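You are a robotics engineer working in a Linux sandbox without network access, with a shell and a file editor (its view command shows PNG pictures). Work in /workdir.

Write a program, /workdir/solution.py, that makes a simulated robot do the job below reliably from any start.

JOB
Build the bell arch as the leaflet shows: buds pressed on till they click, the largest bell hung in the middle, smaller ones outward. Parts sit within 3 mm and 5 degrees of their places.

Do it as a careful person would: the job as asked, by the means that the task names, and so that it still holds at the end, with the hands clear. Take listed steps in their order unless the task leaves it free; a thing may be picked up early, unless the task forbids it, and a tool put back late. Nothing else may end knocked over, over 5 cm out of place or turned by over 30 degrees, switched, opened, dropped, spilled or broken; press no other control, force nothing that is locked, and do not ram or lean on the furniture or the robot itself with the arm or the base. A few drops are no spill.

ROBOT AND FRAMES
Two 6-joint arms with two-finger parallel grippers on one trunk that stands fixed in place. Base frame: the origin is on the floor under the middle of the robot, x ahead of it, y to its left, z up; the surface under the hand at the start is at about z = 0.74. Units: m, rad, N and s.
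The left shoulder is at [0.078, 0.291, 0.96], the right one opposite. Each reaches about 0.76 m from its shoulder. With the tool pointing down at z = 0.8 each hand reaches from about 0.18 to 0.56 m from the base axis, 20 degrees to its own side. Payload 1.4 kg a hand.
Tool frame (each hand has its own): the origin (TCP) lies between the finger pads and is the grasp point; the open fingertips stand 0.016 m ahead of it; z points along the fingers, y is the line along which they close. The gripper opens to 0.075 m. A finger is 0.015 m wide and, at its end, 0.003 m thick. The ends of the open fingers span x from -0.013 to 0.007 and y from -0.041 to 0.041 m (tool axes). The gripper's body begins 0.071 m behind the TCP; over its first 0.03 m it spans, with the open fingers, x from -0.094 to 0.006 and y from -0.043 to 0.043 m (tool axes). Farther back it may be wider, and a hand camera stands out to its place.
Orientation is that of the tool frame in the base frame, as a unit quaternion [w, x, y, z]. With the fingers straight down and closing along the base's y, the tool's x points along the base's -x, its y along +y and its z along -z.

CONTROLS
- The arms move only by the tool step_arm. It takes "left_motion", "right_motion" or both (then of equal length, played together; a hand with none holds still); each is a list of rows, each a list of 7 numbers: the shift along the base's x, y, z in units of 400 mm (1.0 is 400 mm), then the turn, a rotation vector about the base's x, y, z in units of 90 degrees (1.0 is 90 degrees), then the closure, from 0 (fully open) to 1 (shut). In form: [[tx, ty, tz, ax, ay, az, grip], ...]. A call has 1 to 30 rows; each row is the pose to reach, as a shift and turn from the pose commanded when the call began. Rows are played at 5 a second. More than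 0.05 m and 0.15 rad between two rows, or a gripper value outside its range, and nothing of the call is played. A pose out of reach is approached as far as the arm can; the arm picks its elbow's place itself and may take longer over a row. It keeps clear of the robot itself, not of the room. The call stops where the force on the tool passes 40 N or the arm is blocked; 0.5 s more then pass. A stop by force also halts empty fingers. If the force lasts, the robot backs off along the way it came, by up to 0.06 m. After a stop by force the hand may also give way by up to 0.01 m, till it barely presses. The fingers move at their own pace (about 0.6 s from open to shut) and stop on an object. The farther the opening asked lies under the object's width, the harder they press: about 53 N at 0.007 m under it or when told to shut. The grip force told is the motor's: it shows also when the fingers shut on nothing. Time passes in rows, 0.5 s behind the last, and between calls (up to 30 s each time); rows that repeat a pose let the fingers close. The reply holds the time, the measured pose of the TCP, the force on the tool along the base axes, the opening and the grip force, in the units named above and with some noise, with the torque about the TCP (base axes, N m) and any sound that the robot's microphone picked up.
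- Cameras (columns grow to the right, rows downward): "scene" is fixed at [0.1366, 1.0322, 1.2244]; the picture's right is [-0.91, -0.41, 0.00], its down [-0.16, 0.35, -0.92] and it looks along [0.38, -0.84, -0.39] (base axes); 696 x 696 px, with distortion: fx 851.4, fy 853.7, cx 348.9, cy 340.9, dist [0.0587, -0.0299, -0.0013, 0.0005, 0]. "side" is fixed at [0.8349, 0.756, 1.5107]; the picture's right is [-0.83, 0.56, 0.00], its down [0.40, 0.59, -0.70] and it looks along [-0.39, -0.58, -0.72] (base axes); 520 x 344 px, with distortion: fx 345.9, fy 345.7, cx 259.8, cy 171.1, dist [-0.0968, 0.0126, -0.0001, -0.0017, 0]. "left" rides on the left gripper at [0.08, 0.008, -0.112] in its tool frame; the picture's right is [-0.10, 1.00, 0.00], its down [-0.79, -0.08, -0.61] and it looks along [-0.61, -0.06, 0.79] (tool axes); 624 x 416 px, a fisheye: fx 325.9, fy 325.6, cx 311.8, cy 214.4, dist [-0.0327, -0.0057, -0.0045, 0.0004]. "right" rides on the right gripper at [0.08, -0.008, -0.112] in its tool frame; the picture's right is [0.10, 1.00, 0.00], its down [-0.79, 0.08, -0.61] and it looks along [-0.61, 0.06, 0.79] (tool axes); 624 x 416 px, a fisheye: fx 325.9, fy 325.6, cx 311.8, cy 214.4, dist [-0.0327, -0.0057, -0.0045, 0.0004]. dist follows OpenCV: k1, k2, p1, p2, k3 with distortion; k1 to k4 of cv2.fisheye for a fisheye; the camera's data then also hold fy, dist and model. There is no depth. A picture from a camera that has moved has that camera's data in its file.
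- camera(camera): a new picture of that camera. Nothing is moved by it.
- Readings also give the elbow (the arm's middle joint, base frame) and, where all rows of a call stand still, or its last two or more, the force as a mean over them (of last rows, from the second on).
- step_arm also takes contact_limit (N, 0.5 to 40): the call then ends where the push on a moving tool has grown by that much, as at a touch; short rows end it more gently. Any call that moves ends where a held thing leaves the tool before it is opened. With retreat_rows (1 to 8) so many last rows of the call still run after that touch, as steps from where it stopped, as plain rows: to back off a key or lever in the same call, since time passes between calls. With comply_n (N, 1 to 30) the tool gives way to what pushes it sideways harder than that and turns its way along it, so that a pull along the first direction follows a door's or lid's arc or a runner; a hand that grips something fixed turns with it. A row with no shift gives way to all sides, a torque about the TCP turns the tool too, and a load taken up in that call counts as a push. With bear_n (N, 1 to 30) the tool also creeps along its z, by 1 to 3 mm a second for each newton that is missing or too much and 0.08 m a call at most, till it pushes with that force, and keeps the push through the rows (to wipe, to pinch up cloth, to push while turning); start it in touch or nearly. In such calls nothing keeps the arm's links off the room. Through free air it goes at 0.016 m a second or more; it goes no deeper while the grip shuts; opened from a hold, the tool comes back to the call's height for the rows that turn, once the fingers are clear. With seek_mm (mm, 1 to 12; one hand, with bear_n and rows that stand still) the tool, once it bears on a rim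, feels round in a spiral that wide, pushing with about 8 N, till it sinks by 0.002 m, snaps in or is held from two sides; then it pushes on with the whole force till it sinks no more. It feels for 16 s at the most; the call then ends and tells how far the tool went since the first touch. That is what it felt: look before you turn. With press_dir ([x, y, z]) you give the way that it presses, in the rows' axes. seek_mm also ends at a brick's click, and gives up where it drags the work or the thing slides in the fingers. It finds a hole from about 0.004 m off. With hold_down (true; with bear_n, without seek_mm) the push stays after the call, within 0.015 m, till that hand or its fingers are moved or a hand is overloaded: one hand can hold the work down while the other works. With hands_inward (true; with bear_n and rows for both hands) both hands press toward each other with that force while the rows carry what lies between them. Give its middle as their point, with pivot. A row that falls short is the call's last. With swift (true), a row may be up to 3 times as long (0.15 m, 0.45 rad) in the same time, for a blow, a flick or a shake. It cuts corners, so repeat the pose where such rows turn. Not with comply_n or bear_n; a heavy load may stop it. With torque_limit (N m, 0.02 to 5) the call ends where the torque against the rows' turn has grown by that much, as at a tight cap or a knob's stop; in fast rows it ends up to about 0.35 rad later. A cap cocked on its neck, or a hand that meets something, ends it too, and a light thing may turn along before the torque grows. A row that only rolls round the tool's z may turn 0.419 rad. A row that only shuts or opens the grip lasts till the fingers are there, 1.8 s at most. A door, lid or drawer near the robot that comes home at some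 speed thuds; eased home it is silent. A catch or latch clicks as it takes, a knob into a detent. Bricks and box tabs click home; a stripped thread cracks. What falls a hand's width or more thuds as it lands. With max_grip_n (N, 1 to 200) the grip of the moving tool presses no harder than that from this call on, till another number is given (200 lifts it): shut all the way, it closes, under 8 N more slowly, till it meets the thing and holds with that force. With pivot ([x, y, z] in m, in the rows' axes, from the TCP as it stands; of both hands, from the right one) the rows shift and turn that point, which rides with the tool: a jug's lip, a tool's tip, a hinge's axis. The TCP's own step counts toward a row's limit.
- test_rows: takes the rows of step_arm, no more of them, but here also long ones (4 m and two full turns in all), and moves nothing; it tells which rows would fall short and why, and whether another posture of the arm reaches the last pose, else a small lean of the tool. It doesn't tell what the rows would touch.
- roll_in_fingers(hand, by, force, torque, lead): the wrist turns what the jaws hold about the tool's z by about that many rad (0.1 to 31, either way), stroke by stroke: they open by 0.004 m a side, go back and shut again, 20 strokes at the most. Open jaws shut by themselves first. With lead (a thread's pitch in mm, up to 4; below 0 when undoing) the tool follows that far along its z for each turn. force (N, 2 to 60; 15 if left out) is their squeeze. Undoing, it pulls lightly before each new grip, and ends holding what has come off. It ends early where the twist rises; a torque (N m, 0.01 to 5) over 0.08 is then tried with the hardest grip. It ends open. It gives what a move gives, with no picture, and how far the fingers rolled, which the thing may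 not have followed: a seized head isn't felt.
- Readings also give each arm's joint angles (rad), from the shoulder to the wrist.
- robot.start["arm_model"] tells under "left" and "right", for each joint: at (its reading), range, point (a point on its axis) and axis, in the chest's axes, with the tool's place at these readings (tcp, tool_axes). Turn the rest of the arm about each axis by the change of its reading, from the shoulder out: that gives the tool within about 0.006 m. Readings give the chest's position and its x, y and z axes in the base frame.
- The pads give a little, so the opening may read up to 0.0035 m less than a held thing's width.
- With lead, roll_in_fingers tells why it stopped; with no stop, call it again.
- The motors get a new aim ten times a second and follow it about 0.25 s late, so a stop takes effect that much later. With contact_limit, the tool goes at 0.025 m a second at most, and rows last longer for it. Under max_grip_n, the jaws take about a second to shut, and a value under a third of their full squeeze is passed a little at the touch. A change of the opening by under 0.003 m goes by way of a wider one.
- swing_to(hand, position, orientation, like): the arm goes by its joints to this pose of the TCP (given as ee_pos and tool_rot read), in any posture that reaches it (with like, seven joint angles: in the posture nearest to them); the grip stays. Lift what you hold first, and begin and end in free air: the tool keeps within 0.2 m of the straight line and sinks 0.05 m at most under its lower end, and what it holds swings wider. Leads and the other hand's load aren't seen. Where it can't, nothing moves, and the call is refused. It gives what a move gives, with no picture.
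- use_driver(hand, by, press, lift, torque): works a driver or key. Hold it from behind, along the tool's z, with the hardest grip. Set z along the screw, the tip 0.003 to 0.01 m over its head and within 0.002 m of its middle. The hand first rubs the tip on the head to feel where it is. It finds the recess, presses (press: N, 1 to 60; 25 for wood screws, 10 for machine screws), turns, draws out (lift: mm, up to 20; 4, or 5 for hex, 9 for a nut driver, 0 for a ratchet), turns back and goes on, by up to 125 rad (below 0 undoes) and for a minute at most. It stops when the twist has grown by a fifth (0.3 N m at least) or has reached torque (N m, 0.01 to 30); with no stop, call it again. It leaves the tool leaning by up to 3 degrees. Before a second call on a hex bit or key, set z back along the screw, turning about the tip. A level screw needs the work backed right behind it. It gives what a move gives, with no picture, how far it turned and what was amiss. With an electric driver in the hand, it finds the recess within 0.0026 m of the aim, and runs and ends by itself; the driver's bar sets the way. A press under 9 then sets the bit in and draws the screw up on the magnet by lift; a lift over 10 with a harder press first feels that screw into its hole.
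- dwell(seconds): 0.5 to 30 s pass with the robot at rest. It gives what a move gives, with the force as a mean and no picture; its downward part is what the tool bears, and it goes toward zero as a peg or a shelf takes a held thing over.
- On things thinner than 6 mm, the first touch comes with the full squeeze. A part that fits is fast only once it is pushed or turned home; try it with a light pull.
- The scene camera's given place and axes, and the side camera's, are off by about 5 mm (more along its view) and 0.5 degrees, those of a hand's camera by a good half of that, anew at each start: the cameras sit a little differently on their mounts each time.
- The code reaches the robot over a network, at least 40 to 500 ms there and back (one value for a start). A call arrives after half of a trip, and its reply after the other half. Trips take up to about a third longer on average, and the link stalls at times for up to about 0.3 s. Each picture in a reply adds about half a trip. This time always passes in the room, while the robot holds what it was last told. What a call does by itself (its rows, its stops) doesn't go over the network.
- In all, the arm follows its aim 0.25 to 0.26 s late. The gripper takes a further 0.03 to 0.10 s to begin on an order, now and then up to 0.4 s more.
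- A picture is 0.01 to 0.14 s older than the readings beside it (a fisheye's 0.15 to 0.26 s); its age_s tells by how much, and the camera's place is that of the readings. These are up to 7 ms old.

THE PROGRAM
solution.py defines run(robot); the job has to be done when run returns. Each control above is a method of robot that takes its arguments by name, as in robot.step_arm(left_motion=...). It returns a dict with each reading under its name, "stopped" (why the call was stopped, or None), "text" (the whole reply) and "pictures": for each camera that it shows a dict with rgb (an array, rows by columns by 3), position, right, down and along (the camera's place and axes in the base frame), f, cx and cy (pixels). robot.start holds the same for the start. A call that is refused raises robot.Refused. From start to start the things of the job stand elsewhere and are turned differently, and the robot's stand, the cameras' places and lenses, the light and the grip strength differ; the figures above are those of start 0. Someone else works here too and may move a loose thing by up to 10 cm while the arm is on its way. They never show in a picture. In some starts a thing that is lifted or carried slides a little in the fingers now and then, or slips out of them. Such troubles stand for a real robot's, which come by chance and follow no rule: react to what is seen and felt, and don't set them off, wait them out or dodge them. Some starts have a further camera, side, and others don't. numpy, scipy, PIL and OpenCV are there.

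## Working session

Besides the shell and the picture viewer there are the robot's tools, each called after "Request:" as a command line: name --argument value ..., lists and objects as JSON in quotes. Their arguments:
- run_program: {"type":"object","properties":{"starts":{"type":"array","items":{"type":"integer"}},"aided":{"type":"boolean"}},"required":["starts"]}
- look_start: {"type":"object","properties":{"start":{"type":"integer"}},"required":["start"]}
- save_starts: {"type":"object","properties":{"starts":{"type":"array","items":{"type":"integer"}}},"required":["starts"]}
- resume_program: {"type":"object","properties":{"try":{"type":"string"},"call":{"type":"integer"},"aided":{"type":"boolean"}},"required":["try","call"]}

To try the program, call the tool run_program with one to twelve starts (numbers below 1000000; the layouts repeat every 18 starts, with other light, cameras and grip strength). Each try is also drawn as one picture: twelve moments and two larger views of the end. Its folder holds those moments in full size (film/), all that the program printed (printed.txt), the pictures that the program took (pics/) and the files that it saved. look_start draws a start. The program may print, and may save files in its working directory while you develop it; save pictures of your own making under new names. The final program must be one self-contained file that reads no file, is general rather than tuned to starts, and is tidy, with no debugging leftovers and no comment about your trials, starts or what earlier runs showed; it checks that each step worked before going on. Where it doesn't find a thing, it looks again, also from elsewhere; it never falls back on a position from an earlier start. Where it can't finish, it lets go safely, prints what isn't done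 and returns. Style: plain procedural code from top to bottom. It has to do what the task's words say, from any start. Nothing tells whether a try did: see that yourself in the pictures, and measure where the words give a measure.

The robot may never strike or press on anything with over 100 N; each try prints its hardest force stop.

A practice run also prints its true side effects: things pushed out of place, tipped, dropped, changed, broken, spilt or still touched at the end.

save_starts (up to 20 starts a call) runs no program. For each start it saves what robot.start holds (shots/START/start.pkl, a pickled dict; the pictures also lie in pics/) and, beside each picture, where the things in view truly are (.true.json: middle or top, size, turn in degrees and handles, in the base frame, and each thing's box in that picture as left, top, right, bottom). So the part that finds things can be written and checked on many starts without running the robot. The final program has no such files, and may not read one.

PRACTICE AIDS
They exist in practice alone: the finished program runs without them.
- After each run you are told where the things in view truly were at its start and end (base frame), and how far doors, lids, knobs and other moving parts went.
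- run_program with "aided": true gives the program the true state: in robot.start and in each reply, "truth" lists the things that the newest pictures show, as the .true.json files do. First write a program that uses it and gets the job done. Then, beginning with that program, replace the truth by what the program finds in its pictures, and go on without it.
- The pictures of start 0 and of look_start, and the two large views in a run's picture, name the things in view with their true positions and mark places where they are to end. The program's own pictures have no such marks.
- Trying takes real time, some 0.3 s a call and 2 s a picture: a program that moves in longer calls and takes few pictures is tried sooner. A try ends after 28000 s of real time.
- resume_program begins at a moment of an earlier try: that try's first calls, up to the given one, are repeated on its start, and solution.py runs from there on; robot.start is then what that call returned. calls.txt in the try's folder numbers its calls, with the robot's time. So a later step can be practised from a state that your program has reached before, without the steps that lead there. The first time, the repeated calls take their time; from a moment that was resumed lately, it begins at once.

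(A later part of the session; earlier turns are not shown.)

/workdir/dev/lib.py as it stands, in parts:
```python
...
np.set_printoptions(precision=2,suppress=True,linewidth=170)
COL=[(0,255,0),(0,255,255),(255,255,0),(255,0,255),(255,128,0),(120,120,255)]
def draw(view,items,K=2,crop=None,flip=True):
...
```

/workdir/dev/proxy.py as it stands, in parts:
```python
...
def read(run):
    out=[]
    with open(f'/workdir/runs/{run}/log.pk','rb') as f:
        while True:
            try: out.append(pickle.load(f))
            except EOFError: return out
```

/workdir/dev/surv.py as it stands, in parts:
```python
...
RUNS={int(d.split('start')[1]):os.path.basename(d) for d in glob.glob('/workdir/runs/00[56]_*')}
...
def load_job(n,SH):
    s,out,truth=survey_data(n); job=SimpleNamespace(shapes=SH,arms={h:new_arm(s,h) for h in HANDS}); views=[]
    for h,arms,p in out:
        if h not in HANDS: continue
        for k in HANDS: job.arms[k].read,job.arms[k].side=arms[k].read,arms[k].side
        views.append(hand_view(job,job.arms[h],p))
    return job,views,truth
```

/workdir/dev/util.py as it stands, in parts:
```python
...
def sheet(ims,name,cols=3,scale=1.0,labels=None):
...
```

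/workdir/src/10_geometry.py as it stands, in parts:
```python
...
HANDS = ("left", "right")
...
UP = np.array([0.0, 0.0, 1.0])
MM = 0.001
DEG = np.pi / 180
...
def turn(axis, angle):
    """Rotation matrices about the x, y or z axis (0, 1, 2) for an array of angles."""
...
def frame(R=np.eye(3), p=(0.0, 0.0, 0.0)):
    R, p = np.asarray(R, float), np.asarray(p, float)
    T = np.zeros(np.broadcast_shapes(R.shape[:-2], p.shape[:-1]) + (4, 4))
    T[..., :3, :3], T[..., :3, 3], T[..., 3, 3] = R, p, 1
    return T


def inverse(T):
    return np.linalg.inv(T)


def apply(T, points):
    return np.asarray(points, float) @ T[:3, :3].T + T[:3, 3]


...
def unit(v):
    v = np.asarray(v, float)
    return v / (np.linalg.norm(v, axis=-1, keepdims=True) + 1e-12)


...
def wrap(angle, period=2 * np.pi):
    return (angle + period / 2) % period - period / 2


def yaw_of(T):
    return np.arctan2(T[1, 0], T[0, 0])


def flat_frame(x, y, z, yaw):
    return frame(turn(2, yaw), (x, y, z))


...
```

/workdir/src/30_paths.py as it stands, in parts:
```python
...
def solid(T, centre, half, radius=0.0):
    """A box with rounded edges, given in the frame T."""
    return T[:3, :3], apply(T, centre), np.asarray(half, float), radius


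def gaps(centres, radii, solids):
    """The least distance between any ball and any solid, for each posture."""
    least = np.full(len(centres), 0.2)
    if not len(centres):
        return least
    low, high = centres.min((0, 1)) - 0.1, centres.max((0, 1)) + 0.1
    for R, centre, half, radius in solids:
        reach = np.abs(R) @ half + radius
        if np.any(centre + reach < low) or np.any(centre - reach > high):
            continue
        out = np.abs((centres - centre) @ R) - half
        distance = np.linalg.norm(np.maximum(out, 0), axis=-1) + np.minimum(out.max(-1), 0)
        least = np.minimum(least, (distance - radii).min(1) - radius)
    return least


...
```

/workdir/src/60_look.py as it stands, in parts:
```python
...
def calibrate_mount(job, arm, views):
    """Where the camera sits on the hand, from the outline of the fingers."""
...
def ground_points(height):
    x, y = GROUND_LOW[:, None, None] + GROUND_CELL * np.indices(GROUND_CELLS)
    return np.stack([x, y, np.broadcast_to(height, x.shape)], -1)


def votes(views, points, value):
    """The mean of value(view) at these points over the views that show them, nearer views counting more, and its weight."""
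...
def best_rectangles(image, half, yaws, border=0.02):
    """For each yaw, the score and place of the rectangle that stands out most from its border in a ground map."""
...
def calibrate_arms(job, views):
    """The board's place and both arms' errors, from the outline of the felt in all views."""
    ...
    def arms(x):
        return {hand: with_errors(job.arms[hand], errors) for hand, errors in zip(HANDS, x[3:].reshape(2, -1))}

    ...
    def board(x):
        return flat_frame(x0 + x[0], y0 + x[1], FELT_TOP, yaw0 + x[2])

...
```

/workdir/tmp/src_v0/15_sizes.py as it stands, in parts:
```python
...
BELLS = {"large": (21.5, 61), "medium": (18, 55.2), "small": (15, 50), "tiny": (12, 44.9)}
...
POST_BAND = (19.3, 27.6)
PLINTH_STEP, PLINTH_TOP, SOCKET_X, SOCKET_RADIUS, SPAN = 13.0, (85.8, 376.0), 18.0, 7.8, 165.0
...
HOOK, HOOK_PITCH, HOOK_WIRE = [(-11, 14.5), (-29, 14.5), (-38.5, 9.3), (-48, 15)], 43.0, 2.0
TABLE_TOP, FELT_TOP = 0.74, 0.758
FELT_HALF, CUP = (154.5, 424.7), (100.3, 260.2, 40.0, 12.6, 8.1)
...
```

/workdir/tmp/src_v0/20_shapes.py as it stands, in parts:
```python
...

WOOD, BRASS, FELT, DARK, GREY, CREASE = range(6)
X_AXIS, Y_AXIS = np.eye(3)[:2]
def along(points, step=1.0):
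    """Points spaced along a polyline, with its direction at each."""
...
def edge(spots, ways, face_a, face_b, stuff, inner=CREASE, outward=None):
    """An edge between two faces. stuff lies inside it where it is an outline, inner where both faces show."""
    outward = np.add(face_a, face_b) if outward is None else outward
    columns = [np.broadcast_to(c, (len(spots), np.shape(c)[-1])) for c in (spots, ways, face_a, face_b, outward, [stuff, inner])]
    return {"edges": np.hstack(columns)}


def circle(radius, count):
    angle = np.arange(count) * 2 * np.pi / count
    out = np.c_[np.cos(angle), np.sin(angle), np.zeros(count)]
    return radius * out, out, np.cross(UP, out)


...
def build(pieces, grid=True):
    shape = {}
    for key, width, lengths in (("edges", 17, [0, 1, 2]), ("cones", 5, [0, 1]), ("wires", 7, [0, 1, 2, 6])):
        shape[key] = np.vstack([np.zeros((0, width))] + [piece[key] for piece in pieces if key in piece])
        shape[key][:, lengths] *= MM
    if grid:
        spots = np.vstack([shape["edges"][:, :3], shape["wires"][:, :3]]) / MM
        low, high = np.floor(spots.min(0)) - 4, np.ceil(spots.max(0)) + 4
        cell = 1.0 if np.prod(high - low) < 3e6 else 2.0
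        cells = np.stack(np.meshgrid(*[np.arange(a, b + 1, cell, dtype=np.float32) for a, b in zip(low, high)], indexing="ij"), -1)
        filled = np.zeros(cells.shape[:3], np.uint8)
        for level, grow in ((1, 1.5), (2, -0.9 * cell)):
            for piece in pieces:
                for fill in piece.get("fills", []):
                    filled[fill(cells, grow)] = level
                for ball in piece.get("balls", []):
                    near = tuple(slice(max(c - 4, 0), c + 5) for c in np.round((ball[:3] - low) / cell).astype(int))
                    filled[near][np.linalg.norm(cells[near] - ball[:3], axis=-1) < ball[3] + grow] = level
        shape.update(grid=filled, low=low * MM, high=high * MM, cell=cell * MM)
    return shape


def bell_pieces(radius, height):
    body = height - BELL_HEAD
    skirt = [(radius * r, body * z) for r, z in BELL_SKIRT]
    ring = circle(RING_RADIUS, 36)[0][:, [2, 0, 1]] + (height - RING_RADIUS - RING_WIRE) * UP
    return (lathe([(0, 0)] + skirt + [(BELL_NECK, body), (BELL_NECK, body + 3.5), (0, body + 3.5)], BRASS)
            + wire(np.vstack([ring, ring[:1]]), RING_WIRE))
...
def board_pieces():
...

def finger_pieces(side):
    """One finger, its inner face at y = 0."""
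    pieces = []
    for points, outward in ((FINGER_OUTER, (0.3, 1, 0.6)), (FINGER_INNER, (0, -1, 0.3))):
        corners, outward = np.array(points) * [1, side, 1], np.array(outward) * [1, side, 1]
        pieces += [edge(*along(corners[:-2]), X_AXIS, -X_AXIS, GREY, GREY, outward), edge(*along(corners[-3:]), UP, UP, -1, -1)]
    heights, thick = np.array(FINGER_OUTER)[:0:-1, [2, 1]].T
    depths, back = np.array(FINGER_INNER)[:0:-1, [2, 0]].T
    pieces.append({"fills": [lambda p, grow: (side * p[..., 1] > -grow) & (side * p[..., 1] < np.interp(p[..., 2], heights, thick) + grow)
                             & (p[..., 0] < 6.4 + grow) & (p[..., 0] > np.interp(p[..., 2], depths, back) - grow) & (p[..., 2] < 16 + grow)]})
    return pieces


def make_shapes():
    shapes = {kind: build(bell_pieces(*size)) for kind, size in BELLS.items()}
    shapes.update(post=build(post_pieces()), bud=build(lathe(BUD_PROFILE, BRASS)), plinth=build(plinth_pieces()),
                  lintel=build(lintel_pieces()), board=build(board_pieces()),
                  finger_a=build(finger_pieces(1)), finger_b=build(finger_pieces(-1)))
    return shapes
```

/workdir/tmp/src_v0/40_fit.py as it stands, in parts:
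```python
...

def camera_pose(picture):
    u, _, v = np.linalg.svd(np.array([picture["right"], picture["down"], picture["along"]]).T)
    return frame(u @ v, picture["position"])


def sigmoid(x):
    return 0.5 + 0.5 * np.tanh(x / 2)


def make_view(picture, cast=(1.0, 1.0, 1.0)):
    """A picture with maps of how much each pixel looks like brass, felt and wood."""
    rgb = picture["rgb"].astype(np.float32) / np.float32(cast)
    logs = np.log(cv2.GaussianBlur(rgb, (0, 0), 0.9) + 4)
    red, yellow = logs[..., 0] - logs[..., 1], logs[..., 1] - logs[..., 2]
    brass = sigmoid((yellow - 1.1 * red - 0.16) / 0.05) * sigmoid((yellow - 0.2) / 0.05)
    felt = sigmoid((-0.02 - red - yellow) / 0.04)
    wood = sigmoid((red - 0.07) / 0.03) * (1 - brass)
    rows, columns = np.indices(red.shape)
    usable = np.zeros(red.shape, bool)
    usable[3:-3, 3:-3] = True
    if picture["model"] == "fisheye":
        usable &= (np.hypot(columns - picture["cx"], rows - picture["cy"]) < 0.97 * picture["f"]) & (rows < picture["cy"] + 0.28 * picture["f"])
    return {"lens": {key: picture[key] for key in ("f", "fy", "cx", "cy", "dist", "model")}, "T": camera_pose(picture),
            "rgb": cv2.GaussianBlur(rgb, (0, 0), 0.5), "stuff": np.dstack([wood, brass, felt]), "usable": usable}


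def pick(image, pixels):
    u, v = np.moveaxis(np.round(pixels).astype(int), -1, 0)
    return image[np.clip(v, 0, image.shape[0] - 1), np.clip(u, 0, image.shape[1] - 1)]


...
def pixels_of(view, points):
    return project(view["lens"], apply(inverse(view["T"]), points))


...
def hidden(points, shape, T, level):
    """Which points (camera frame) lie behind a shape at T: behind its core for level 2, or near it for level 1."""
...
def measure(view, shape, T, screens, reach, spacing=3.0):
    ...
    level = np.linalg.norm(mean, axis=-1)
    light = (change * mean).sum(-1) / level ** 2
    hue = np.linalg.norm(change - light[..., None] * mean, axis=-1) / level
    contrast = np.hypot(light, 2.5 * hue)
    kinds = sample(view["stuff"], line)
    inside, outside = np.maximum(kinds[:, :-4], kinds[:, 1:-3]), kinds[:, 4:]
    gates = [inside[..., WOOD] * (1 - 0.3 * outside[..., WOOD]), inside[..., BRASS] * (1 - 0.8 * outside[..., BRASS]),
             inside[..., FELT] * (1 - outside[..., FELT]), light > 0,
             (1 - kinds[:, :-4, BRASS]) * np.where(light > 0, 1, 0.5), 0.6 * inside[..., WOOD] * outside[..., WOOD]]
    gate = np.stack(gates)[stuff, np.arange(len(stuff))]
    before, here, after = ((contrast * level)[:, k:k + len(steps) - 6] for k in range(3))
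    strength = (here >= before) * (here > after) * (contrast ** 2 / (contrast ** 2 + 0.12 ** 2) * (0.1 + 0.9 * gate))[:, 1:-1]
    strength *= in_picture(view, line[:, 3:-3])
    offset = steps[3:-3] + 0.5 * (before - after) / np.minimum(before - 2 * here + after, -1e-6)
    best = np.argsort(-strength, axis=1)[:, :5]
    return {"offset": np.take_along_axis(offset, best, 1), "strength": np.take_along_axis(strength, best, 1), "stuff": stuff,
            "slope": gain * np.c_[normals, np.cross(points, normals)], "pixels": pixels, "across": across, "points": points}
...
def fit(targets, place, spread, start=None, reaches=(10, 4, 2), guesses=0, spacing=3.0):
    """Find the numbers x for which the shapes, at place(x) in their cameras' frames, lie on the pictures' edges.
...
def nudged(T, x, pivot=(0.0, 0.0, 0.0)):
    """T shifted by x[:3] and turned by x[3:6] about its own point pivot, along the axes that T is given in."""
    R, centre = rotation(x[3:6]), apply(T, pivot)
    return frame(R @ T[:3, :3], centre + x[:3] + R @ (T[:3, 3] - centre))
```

View /workdir/tmp/a.png

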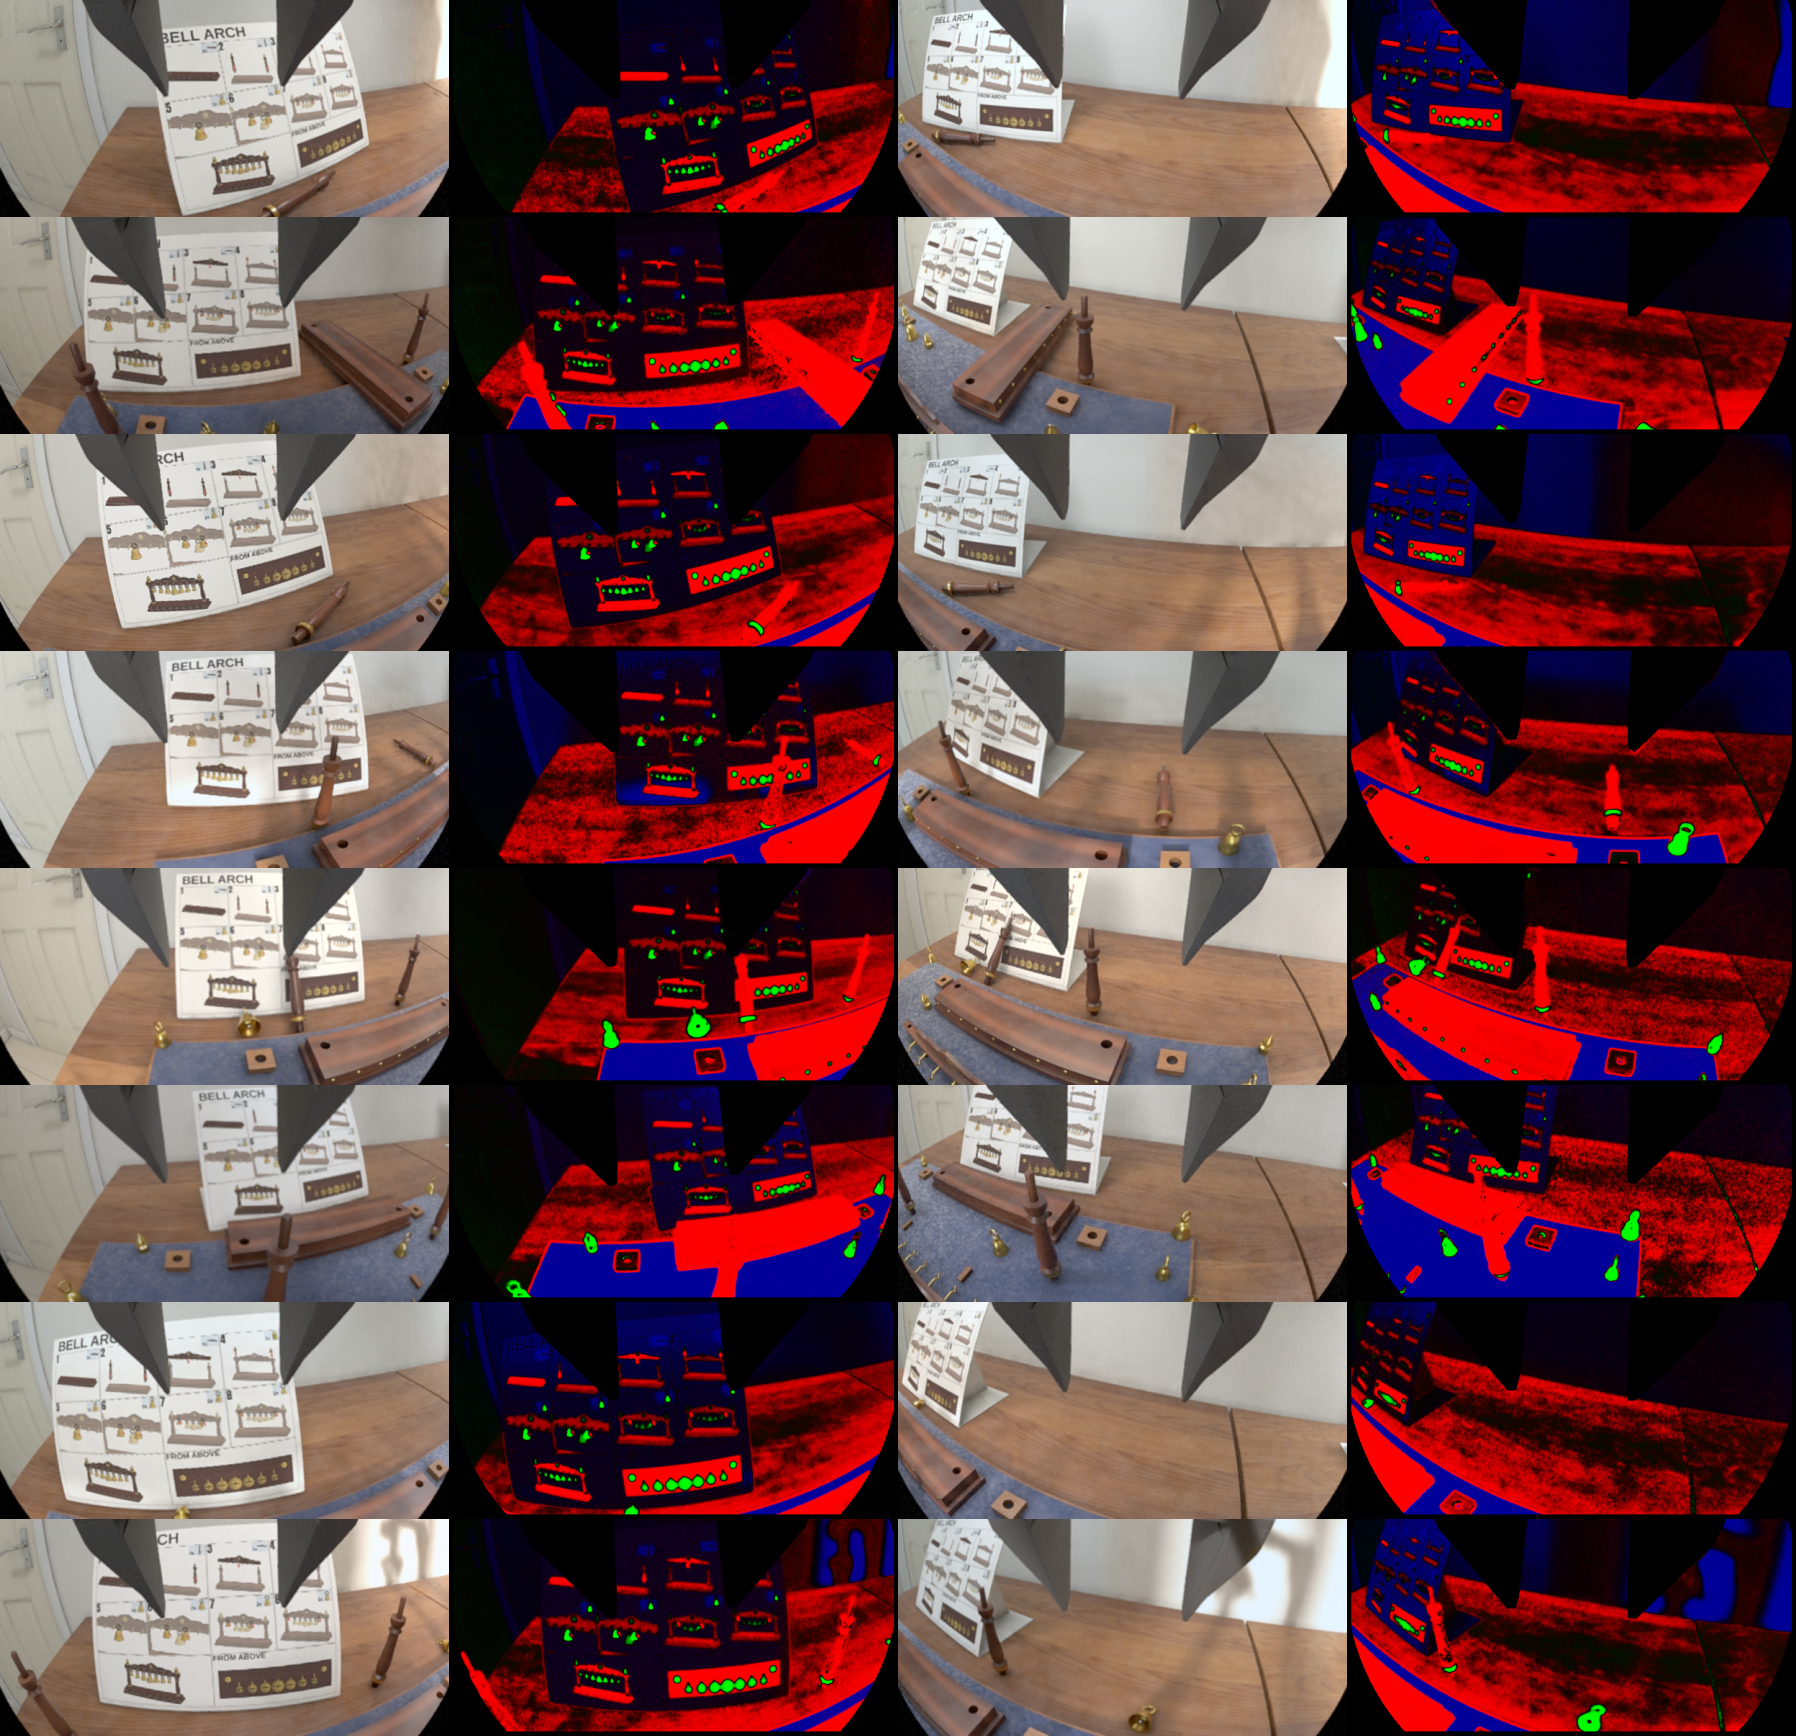

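```bash
cd /workdir; python - <<'E'
p='src/15_sizes.py'; t=open(p).read()
t=t.replace("TABLE_TOP, FELT_TOP","LEAFLET, RIB = (420.0, 134.0, 265.0, 193.0), (-65.5, 100.0, 30.0, 10.0, 9.0)\nTABLE_TOP, FELT_TOP")
open(p,'w').write(t)

p='src/20_shapes.py'; t=open(p).read()
t=t.replace("WOOD, BRASS, FELT, DARK, GREY, CREASE = range(6)","WOOD, BRASS, FELT, DARK, GREY, CREASE, PAPER = range(7)")
t=t.replace('''        shape.update(grid=filled, low=low * MM, high=high * MM, cell=cell * MM)
''','''        shape.update(grid=filled, low=low * MM, high=high * MM, cell=cell * MM)
        core = cells[filled == 2]
        shape["core"] = core[np.random.default_rng(0).integers(len(core), size=60)] * MM if len(core) else None
        shape["area"] = (len(core) * cell ** 3) ** (2 / 3)
    spots = np.vstack([shape["edges"][:, :3], shape["wires"][:, :3]]
                      + [circle(radius, 8)[0] + height * UP for radius, height in shape["cones"][::8, :2]])
    spacing = 0.006 + 0.03 * np.ptp(spots, axis=0).max()
    shape["spots"], shape["skin"] = spots, spots[np.unique(spots // spacing, axis=0, return_index=True)[1]]
''')
t=t.replace('''def finger_pieces(side):''','''def leaflet_pieces():
    """The card that leans back from its front edge, which lies along y."""
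    half, run, height = LEAFLET[0] / 2, LEAFLET[1], LEAFLET[2]
    spots, ways = along([(run, half, height), (0, half, 0), (0, -half, 0), (run, -half, height)], 4.0)
    face = unit((-height, 0, run))
    return [edge(spots, ways, face, face, PAPER, PAPER, np.cross(ways, face)),
            {"fills": [lambda p, grow: (p[..., 0] > p[..., 2] * run / height + 2) & (np.abs(p[..., 1]) < half + grow)]}]


def finger_pieces(side):''')
t=t.replace('board=build(board_pieces()),','board=build(board_pieces()), leaflet=build(leaflet_pieces()),')
t=t.replace("cell = 1.0 if np.prod(high - low) < 3e6 else 2.0","cell = float(np.ceil((np.prod(high - low) / 3e6) ** 0.5))")
open(p,'w').write(t)

p='src/40_fit.py'; t=open(p).read()
t=t.replace('''    rows, columns = np.indices(red.shape)
''','''    rosewood = wood * sigmoid((0.75 * red - yellow) / 0.03)
    rows, columns = np.indices(red.shape)
''').replace('"stuff": np.dstack([wood, brass, felt]), "usable": usable}','"stuff": np.dstack([wood, brass, felt]), "rosewood": rosewood, "usable": usable}')
t=t.replace("0.6 * inside[..., WOOD] * outside[..., WOOD]]","0.6 * inside[..., WOOD] * outside[..., WOOD],\n             (1 - inside[..., WOOD]) * outside[..., WOOD] * (light < 0)]")
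open(p,'w').write(t)
p='dev/lib.py'; t=open(p).read()
t=t.replace("(120,120,255)]","(120,120,255),(255,0,0)]"); open(p,'w').write(t)

p='src/30_paths.py'; t=open(p).read()
t=t.replace('''    """A box with rounded edges, given in the frame T."""''','''    """A box (three half sizes) or an upright cylinder (radius, half height), grown by radius and given in the frame T."""''')
t=t.replace('''        reach = np.abs(R) @ half + radius
''','''        reach = np.abs(R) @ half[[0, -2, -1]] + radius
''').replace('''        out = np.abs((centres - centre) @ R) - half
''','''        out = np.abs((centres - centre) @ R)
        out = (out if len(half) == 3 else np.stack([np.hypot(out[..., 0], out[..., 1]), out[..., 2]], -1)) - half
''')
open(p,'w').write(t)
E
cat > src/65_find.py <<'E'


# ---------------------------------------------------------------- finding the things

KIT = {"plinth": 1, "lintel": 1, "post": 2, "bud": 2, "large": 1, "medium": 2, "small": 2, "tiny": 2}
MIDDLE = {"plinth": 20, "lintel": 15, "post": 80, "bud": 15, "large": 18, "medium": 15, "small": 13, "tiny": 11, "leaflet": 0}


def new_thing(kind, T):
    return SimpleNamespace(kind=kind, T=T, placed=False, match=0.0)


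def things_of(job, kind):
    return [thing for thing in job.things if thing.kind == kind]


def others(job, *some):
    return [thing for thing in job.things if not any(thing is one for one in some)]


def middle_of(thing):
    return apply(thing.T, MIDDLE[thing.kind] * MM * UP)


def on_board(job, points, margin=0.0):
    return np.all(np.abs(apply(inverse(job.board), points)[..., :2]) < np.array(FELT_HALF) * MM + 0.005 + margin, -1)


def ground_height(job, points):
    height = np.where(on_board(job, points), FELT_TOP, TABLE_TOP)
    for plinth in things_of(job, "plinth"):
        over = np.all(np.abs(apply(inverse(plinth.T), points)[..., :2]) < np.array(PLINTH_TOP) * MM / 2, -1)
        height = np.where(over, plinth.T[2, 3] + 0.035, height)
    return height


def screens(job, view, thing):
    """The fingers and the other things, in the camera's frame."""
    back = inverse(view["T"])
    return view["fingers"] + [(job.shapes[other.kind], back @ other.T) for other in others(job, thing)]


def best_views(views, point, count):
    """The nearest views that have this point in their clear part."""
    showing = [view for view in views if pick(view["clear"], pixels_of(view, point))]
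    return sorted(showing, key=lambda view: np.linalg.norm(view["T"][:3, 3] - point))[:count]


def match_shape(job, thing, T, views, spread, reaches=(8, 4, 2), guesses=0, spacing=3.0):
    """Fit a thing's pose to some views, starting from T. Each view's aim may be a little off."""
    pivot = MIDDLE[thing.kind] * MM * UP
    backs = [inverse(view["T"]) for view in views]
    wobble = [0.003] * 2 * len(views) if len(views) > 1 else []

    def place(x):
        moved, aims = nudged(T, x, pivot), np.r_[x[6:], 0, 0].reshape(-1, 2)
        return [frame(turn(0, a) @ turn(1, b)) @ back @ moved for back, (a, b) in zip(backs, aims)]

    targets = [(view, job.shapes[thing.kind], screens(job, view, thing)) for view in views]
    found = fit(targets, place, np.r_[spread, wobble], reaches=reaches, guesses=guesses, spacing=spacing)
    return dict(found, T=nudged(T, found["x"], pivot), kind=thing.kind)


def find_leaflet(job, views):
    points = ground_points(TABLE_TOP + 0.01)
    paper, _ = votes(views, points, lambda view: (1 - view["stuff"][..., WOOD]) * (view["rgb"][..., 2] > 0.6 * np.percentile(view["rgb"][..., 2], 97)))
    paper *= ~on_board(job, points, 0.01) & (points[..., 0] > job.board[0, 3]) & (points[..., 0] < job.board[0, 3] + 0.42)
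    leaflet, tries = new_thing("leaflet", None), []
    for _, x, y, yaw in best_rectangles(paper, np.array([0.06, LEAFLET[0] * MM / 2]), np.arange(-30, 31, 6) * DEG, 0.05)[:4]:
        T = flat_frame(x, y, TABLE_TOP, yaw) @ frame(p=(-0.06, 0, 0))
        facing = [view for view in views if view["T"][0, 3] < T[0, 3]]
        tries.append(match_shape(job, leaflet, T, facing, [0.03, 0.04, 1e-4, 1e-4, 1e-4, 0.1], (40, 20, 8, 4), 300, 8.0))
    leaflet.T = max(tries, key=lambda found: found["match"] * found["count"])["T"]
    job.things.append(leaflet)


def find_long_thing(job, views, kind):
    """The plinth or the lintel, from a bar of rosewood in the ground map."""
    half, height, stances = {"plinth": ((0.045, 0.19), 0.79, [frame()]),
                             "lintel": ((0.012, 0.185), 0.78, [frame(p=(0, 0, 0.006)), frame(turn(1, np.pi / 2), (-0.011, 0, 0.011))])}[kind]
    points = ground_points(height)
    wood, _ = votes(views, points, lambda view: view["rosewood"])
    for other in job.things:
        if other.kind in ("plinth", "leaflet"):
            local, shape = apply(inverse(other.T), points)[..., :2], job.shapes[other.kind]
            wood[np.all((local > shape["low"][:2]) & (local < shape["high"][:2]), -1)] = 0
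    thing, tries = new_thing(kind, None), []
    for _, x, y, yaw in best_rectangles(wood, np.array(half), np.arange(0, 180, 3) * DEG, 0.015)[:2]:
        near = sorted(views, key=lambda view: np.linalg.norm(view["T"][:2, 3] - (x - 0.1, y)))[:7]
        for T in (flat_frame(x, y, FELT_TOP, yaw + flip) @ stance for flip in (0, np.pi) for stance in stances):
            spread = [0.008, 0.01, 0.004] + list(0.04 * np.abs(T[:3, 0]) + 0.04 * np.abs(T[:3, 1]) + 0.03 * UP)
            tries.append(match_shape(job, thing, T, near, spread, (14, 8, 4, 2), 200, 5.0))
    best = max(tries, key=lambda found: found["match"])
    if best["match"] > 0.35:
        thing.T, thing.match = best["T"], best["match"]
        job.things.append(thing)


def stances_of(kind):
    """Ways in which a small thing may stand, lie or lean, with a cost for the rarer ones."""
    lying = 105 if kind in BELLS else 90
    step = 5 if kind == "post" else 15
    tilts = [(0, 0.0)] + [(tilt, 0.25) for tilt in (35, 50, 65, 78, 130)] + [(lying, 0.0)]
    turns = [(turn(2, yaw) @ turn(1, tilt * DEG), cost) for tilt, cost in tilts for yaw in np.arange(0, 360 if tilt else 1, step) * DEG]
    return np.array([R for R, _ in turns]), np.array([cost for _, cost in turns])


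def rough_poses(job, views, kind, eye, ray):
    """The poses with their brass on this ray whose volume the views fill best with the right colour."""
    shape, (R, cost) = job.shapes[kind], stances_of(kind)
    brass = (np.mean(POST_BAND) if kind == "post" else MIDDLE[kind] + 2) * MM * UP
    above = ((brass - shape["skin"]) @ R[:, 2].T).max(0)
    poses, costs = [], []
    for ground in (TABLE_TOP, FELT_TOP, FELT_TOP + 0.035):
        spot = eye + ray * ((ground + above - eye[2]) / ray[2])[:, None]
        spot += (0.011 if kind == "post" else 0.0) * unit(ray * [1, 1, 0]) * np.abs(R[:, 2, 2:])
        beside = spot[:, None] + 0.012 * circle(1, 4)[0]
        keep = np.any(np.abs(ground_height(job, beside) - ground) < 0.01, 1)
        poses.append(frame(R, spot - R @ brass)[keep])
        costs.append(cost[keep])
    poses, costs = np.concatenate(poses), np.concatenate(costs)
    if not len(poses):
        return []
    points = shape["core"] @ poses[:, :3, :3].transpose(0, 2, 1) + poses[:, None, :3, 3]
    filled, weight = votes(views, points, lambda view: np.maximum(view["stuff"][..., BRASS], view["rosewood"] * (kind == "post")))
    score = ((2 * filled - 1) * np.minimum(weight / 0.2, 1)).mean(1) - 0.3 * costs
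    chosen = []
    for k in np.argsort(-score)[:40]:
        if score[k] > 0 and len(chosen) < 2 and all(poses[k, :3, 2] @ T[:3, 2] < 0.8 for _, _, T in chosen):
            chosen.append((score[k] * min(shape["area"], 900), kind, poses[k]))
    return chosen


def resting_spread(T, shift, yaw=0.2):
    """How far a resting thing's pose may be off: one that stands can hardly tilt."""
    tilt = 0.008 if T[2, 2] > 0.99 else 0.12
    return [shift, shift, 0.002, tilt, tilt, yaw]


def turn_ring(job, found, views):
    """Try a bell's ring in all directions and keep the best."""
    thing, spread = new_thing(found["kind"], None), resting_spread(found["T"], 0.002, 0.3)
    tries = [match_shape(job, thing, found["T"] @ frame(turn(2, yaw)), views, spread, (5, 3, 2), 0, 2.0) for yaw in np.arange(0, 180, 30) * DEG]
    return max(tries, key=lambda found: found["match"])


def identify(job, views, view, pixel, kinds):
    """The small thing that best explains a patch of brass at this pixel, or None."""
    eye, ray = view["T"][:3, 3], view["T"][:3, :3] @ pixel_ray(view["lens"], pixel)
    spot = eye + ray * (FELT_TOP + 0.01 - eye[2]) / ray[2]
    near = [view] + [other for other in best_views(views, spot, 4) if other is not view][:3]
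    rough = sorted((guess for kind in kinds for guess in rough_poses(job, near, kind, eye, ray)), key=lambda guess: -guess[0])
    rough = rough[:5] + [guess for guess in rough[5:] if guess[1] == "post"]
    tries = [match_shape(job, new_thing(kind, None), T, near, resting_spread(T, 0.005), (10, 5, 3, 2), 100) for _, kind, T in rough]
    tries = sorted((found for found in tries if found["count"] > 25), key=lambda found: -found["match"])[:2]
    tries = [turn_ring(job, found, near) if found["kind"] in BELLS and found["match"] > 0.3 else found for found in tries]
    return max(tries, key=lambda found: found["match"], default=None)


def brass_patches(job, view):
    """Middles and sizes (square mm) of the patches of brass that may lie on the table."""
    count, _, stats, middles = cv2.connectedComponentsWithStats(((view["stuff"][..., BRASS] > 0.5) & view["clear"]).astype(np.uint8))
    for pixel, area in zip(middles[1:], stats[1:, cv2.CC_STAT_AREA]):
        ray = view["T"][:3, :3] @ pixel_ray(view["lens"], pixel)
        distance = (FELT_TOP + 0.01 - view["T"][2, 3]) / min(ray[2], -1e-3)
        size = area * (distance / view["lens"]["f"] / MM) ** 2
        spot = view["T"][:3, 3] + distance * ray
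        if area > 12 and 50 < size < 4000 and distance < 0.75 and on_board(job, spot, 0.3):
            yield distance, pixel, spot


def explained(job, view, spot):
    """Whether a known thing lies on the way from the camera to this spot."""
    point = apply(inverse(view["T"]), spot)[None]
    return any(hidden(point * (1.0 if thing.kind == "leaflet" else 1.12), job.shapes[thing.kind], inverse(view["T"]) @ thing.T, 1)[0]
               for thing in job.things if thing.kind != "plinth")


def missing(job):
    return [kind for kind, count in KIT.items() if len(things_of(job, kind)) < count]


def add_thing(job, found):
    thing = new_thing(found["kind"], found["T"])
    thing.match = found["match"]
    apart = all(np.linalg.norm(middle_of(other) - middle_of(thing)) > 0.02 for other in job.things if other.kind != "leaflet")
    if apart and thing.kind in missing(job):
        job.things.append(thing)


def find_things(job, views):
    """Add to the known things those of the missing ones that these views show."""
    for kind in ("plinth", "lintel"):
        if kind in missing(job):
            find_long_thing(job, views, kind)
    patches = sorted(((*patch, view) for view in views for patch in brass_patches(job, view)), key=lambda patch: patch[0])
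    doubtful = []
    for _, pixel, spot, view in patches:
        if set(missing(job)) - {"plinth", "lintel"} and not explained(job, view, spot):
            found = identify(job, views, view, pixel, list(KIT)[2:])
            if found and found["match"] > 0.6:
                add_thing(job, found)
            elif found and found["match"] > 0.42:
                doubtful.append(found)
    for found in sorted(doubtful, key=lambda found: -found["match"]):
        add_thing(job, found)
E
python - <<'E'
p='/workdir/src/40_fit.py'; t=open(p).read()
t=t.replace('''def camera_pose(picture):''','''def pixel_ray(lens, pixel):
    """The direction, in a fisheye camera's frame, that a pixel looks along."""
    K = np.array([[lens["f"], 0, lens["cx"]], [0, lens["fy"], lens["cy"]], [0, 0, 1]])
    return unit(np.r_[cv2.fisheye.undistortPoints(np.array([[pixel]], float), K, np.array(lens["dist"][:4], float)).ravel(), 1])


def camera_pose(picture):''')
open(p,'w').write(t)
E
cat > dev/t20.py <<'E'
from surv import *
SH=make_shapes()
def tcentre(t):
    s=SH[t.kind]; lo,hi=s['spots'].min(0),s['spots'].max(0)
    if t.kind in BELLS: hi[2]=BELLS[t.kind][1]*MM
    return apply(t.T,(lo+hi)/2*[1,1,1]) if t.kind!='leaflet' else apply(t.T,[.0965,0,.1325])
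def compare(job,truth):
    out=[]; used=set()
    for t in job.things:
        c=[(np.linalg.norm(tcentre(t)-u['centre']),i) for i,u in enumerate(truth) if t.kind in u['name']]; d,i=min(c); used.add(i); u=truth[i]
        tilt=np.arccos(np.clip(t.T[2,2],-1,1))/DEG; dy=wrap(yaw_of(t.T)/DEG-90-u['yaw'],180 if t.kind in BELLS else 360) if t.kind not in('post','bud') and tilt<20 else 0
        bad=d>.006 or abs(tilt-u.get('tilt',0))>7 or abs(dy)>8
        out.append(f"{t.kind[:3]}{t.match*100:.0f}"+(f"[!d{d*1000:.0f} t{tilt:.0f}/{u.get('tilt',0)} y{dy:.0f}]" if bad else ''))
    return ' '.join(out)+' MISSING '+str(missing(job))*bool(missing(job))
if __name__=='__main__':
  for n in [int(a) for a in sys.argv[1:]] or sorted(RUNS):
    job,views,truth=load_job(n,SH); job.things=[]
    for h in HANDS: calibrate_mount(job,job.arms[h],[v for v in views if v['hand']==h])
    calibrate_arms(job,views); t0=time.time(); find_leaflet(job,views); t1=time.time(); find_things(job,views)
    print(n,f'{t1-t0:.0f}+{time.time()-t1:.0f}s',compare(job,truth),flush=True)
    pickle.dump((job.arms,job.board,job.things),open(f'../tmp/world{n}.pkl','wb'))
    if len(sys.argv)==2: sheet([draw(v,[(SH[t.kind],inverse(v['T'])@t.T,screens(job,v,t)) for t in job.things],1)[100:] for v in views],'a',3,1)
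E
cd dev; python t20.py
```

```text
0 1+32s lea0 pli64 lin66 pos65 bud57 med54 sma50 tin50 tin49 bud49 med49 lar48 sma46 MISSING ['post']
1 1+34s lea0 pli65 lin64 bud59[!d13 t164/0 y0] tin57 sma56 med54 tin54 sma53 lar53 med51 bud48 MISSING ['post']
2 1+29s lea0 pli63 lin69 lar57 bud56 pos55 tin54 bud53 sma51 med50 med48 sma47 tin47 MISSING ['post']
3 1+29s lea0 pli55[!d8 t1/0 y-0] lin62 tin60 tin60 bud59 pos59 bud59 lar57 med56 sma55 med54[!d2 t0/0 y-46] sma53 pos43 MISSING 
4 1+25s lea0 pli63[!d8 t1/0 y1] lin60 bud68 med60 pos60 bud59 tin54 med53 sma53 sma48 tin48 MISSING ['post', 'large']Traceback (most recent call last):
  File "/workdir/dev/t20.py", line 20, in <module>
    print(n,f'{t1-t0:.0f}+{time.time()-t1:.0f}s',compare(job,truth),flush=True)
                                                 ~~~~~~~^^^^^^^^^^^
  File "/workdir/dev/t20.py", line 10, in compare
    c=[(np.linalg.norm(tcentre(t)-u['centre']),i) for i,u in enumerate(truth) if t.kind in u['name']]; d,i=min(c); used.add(i); u=truth[i]
                                                                                                           ~~~^^^
ValueError: min() iterable argument is empty
```

```bash
cd /workdir/dev; sed -i "s/d,i=min(c); used/d,i=min(c+[(9,0)]); used/" t20.py; python t20.py 4; grep -A14 -e '--- 4 ' ../tmp/layouts.txt | cut -c1-90
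```

```text
4 1+24s lea0 pli63[!d8 t1/0 y1] lin60 bud68 med60 pos60 bud59 tin54 med53 sma53 sma48 tin48 MISSING ['post', 'large']
--- 4 [0.3928, -0.6914, 1.1566] ['000_scene.png', '000_left.png', '000_right.png', '000_si
   blue felt board    [0.383, 0.211, 0.755] [0.86, 0.32, 0.031] -91.0 0
   brass bud          [0.318, -0.182, 0.778]  101.0 0
   brass bud          [0.381, 0.373, 0.778]  -79.0 0
   large brass bell   [0.456, 0.609, 0.789]  111.0 0
   lintel             [0.298, 0.241, 0.79] [0.37, 0.061, 0.064] 94.0 0
   medium brass bell  [0.385, 0.607, 0.786]  63.0 0
   medium brass bell  [0.423, -0.172, 0.786]  30.0 0
   rosewood plinth    [0.453, 0.21, 0.775] [0.39, 0.1, 0.035] -91.0 0
   small brass bell   [0.322, -0.004, 0.783]  -179.0 0
   small brass bell   [0.523, 0.533, 0.783]  -98.0 0
   tiny brass bell    [0.279, -0.037, 0.78]  -91.0 0
   tiny brass bell    [0.399, -0.108, 0.78]  -40.0 0
   turned post        [0.429, 0.545, 0.847] [0.03, 0.029, 0.179] 162.0 0
   turned post        [0.49, -0.182, 0.847] [0.03, 0.029, 0.179] 98.0 0
```

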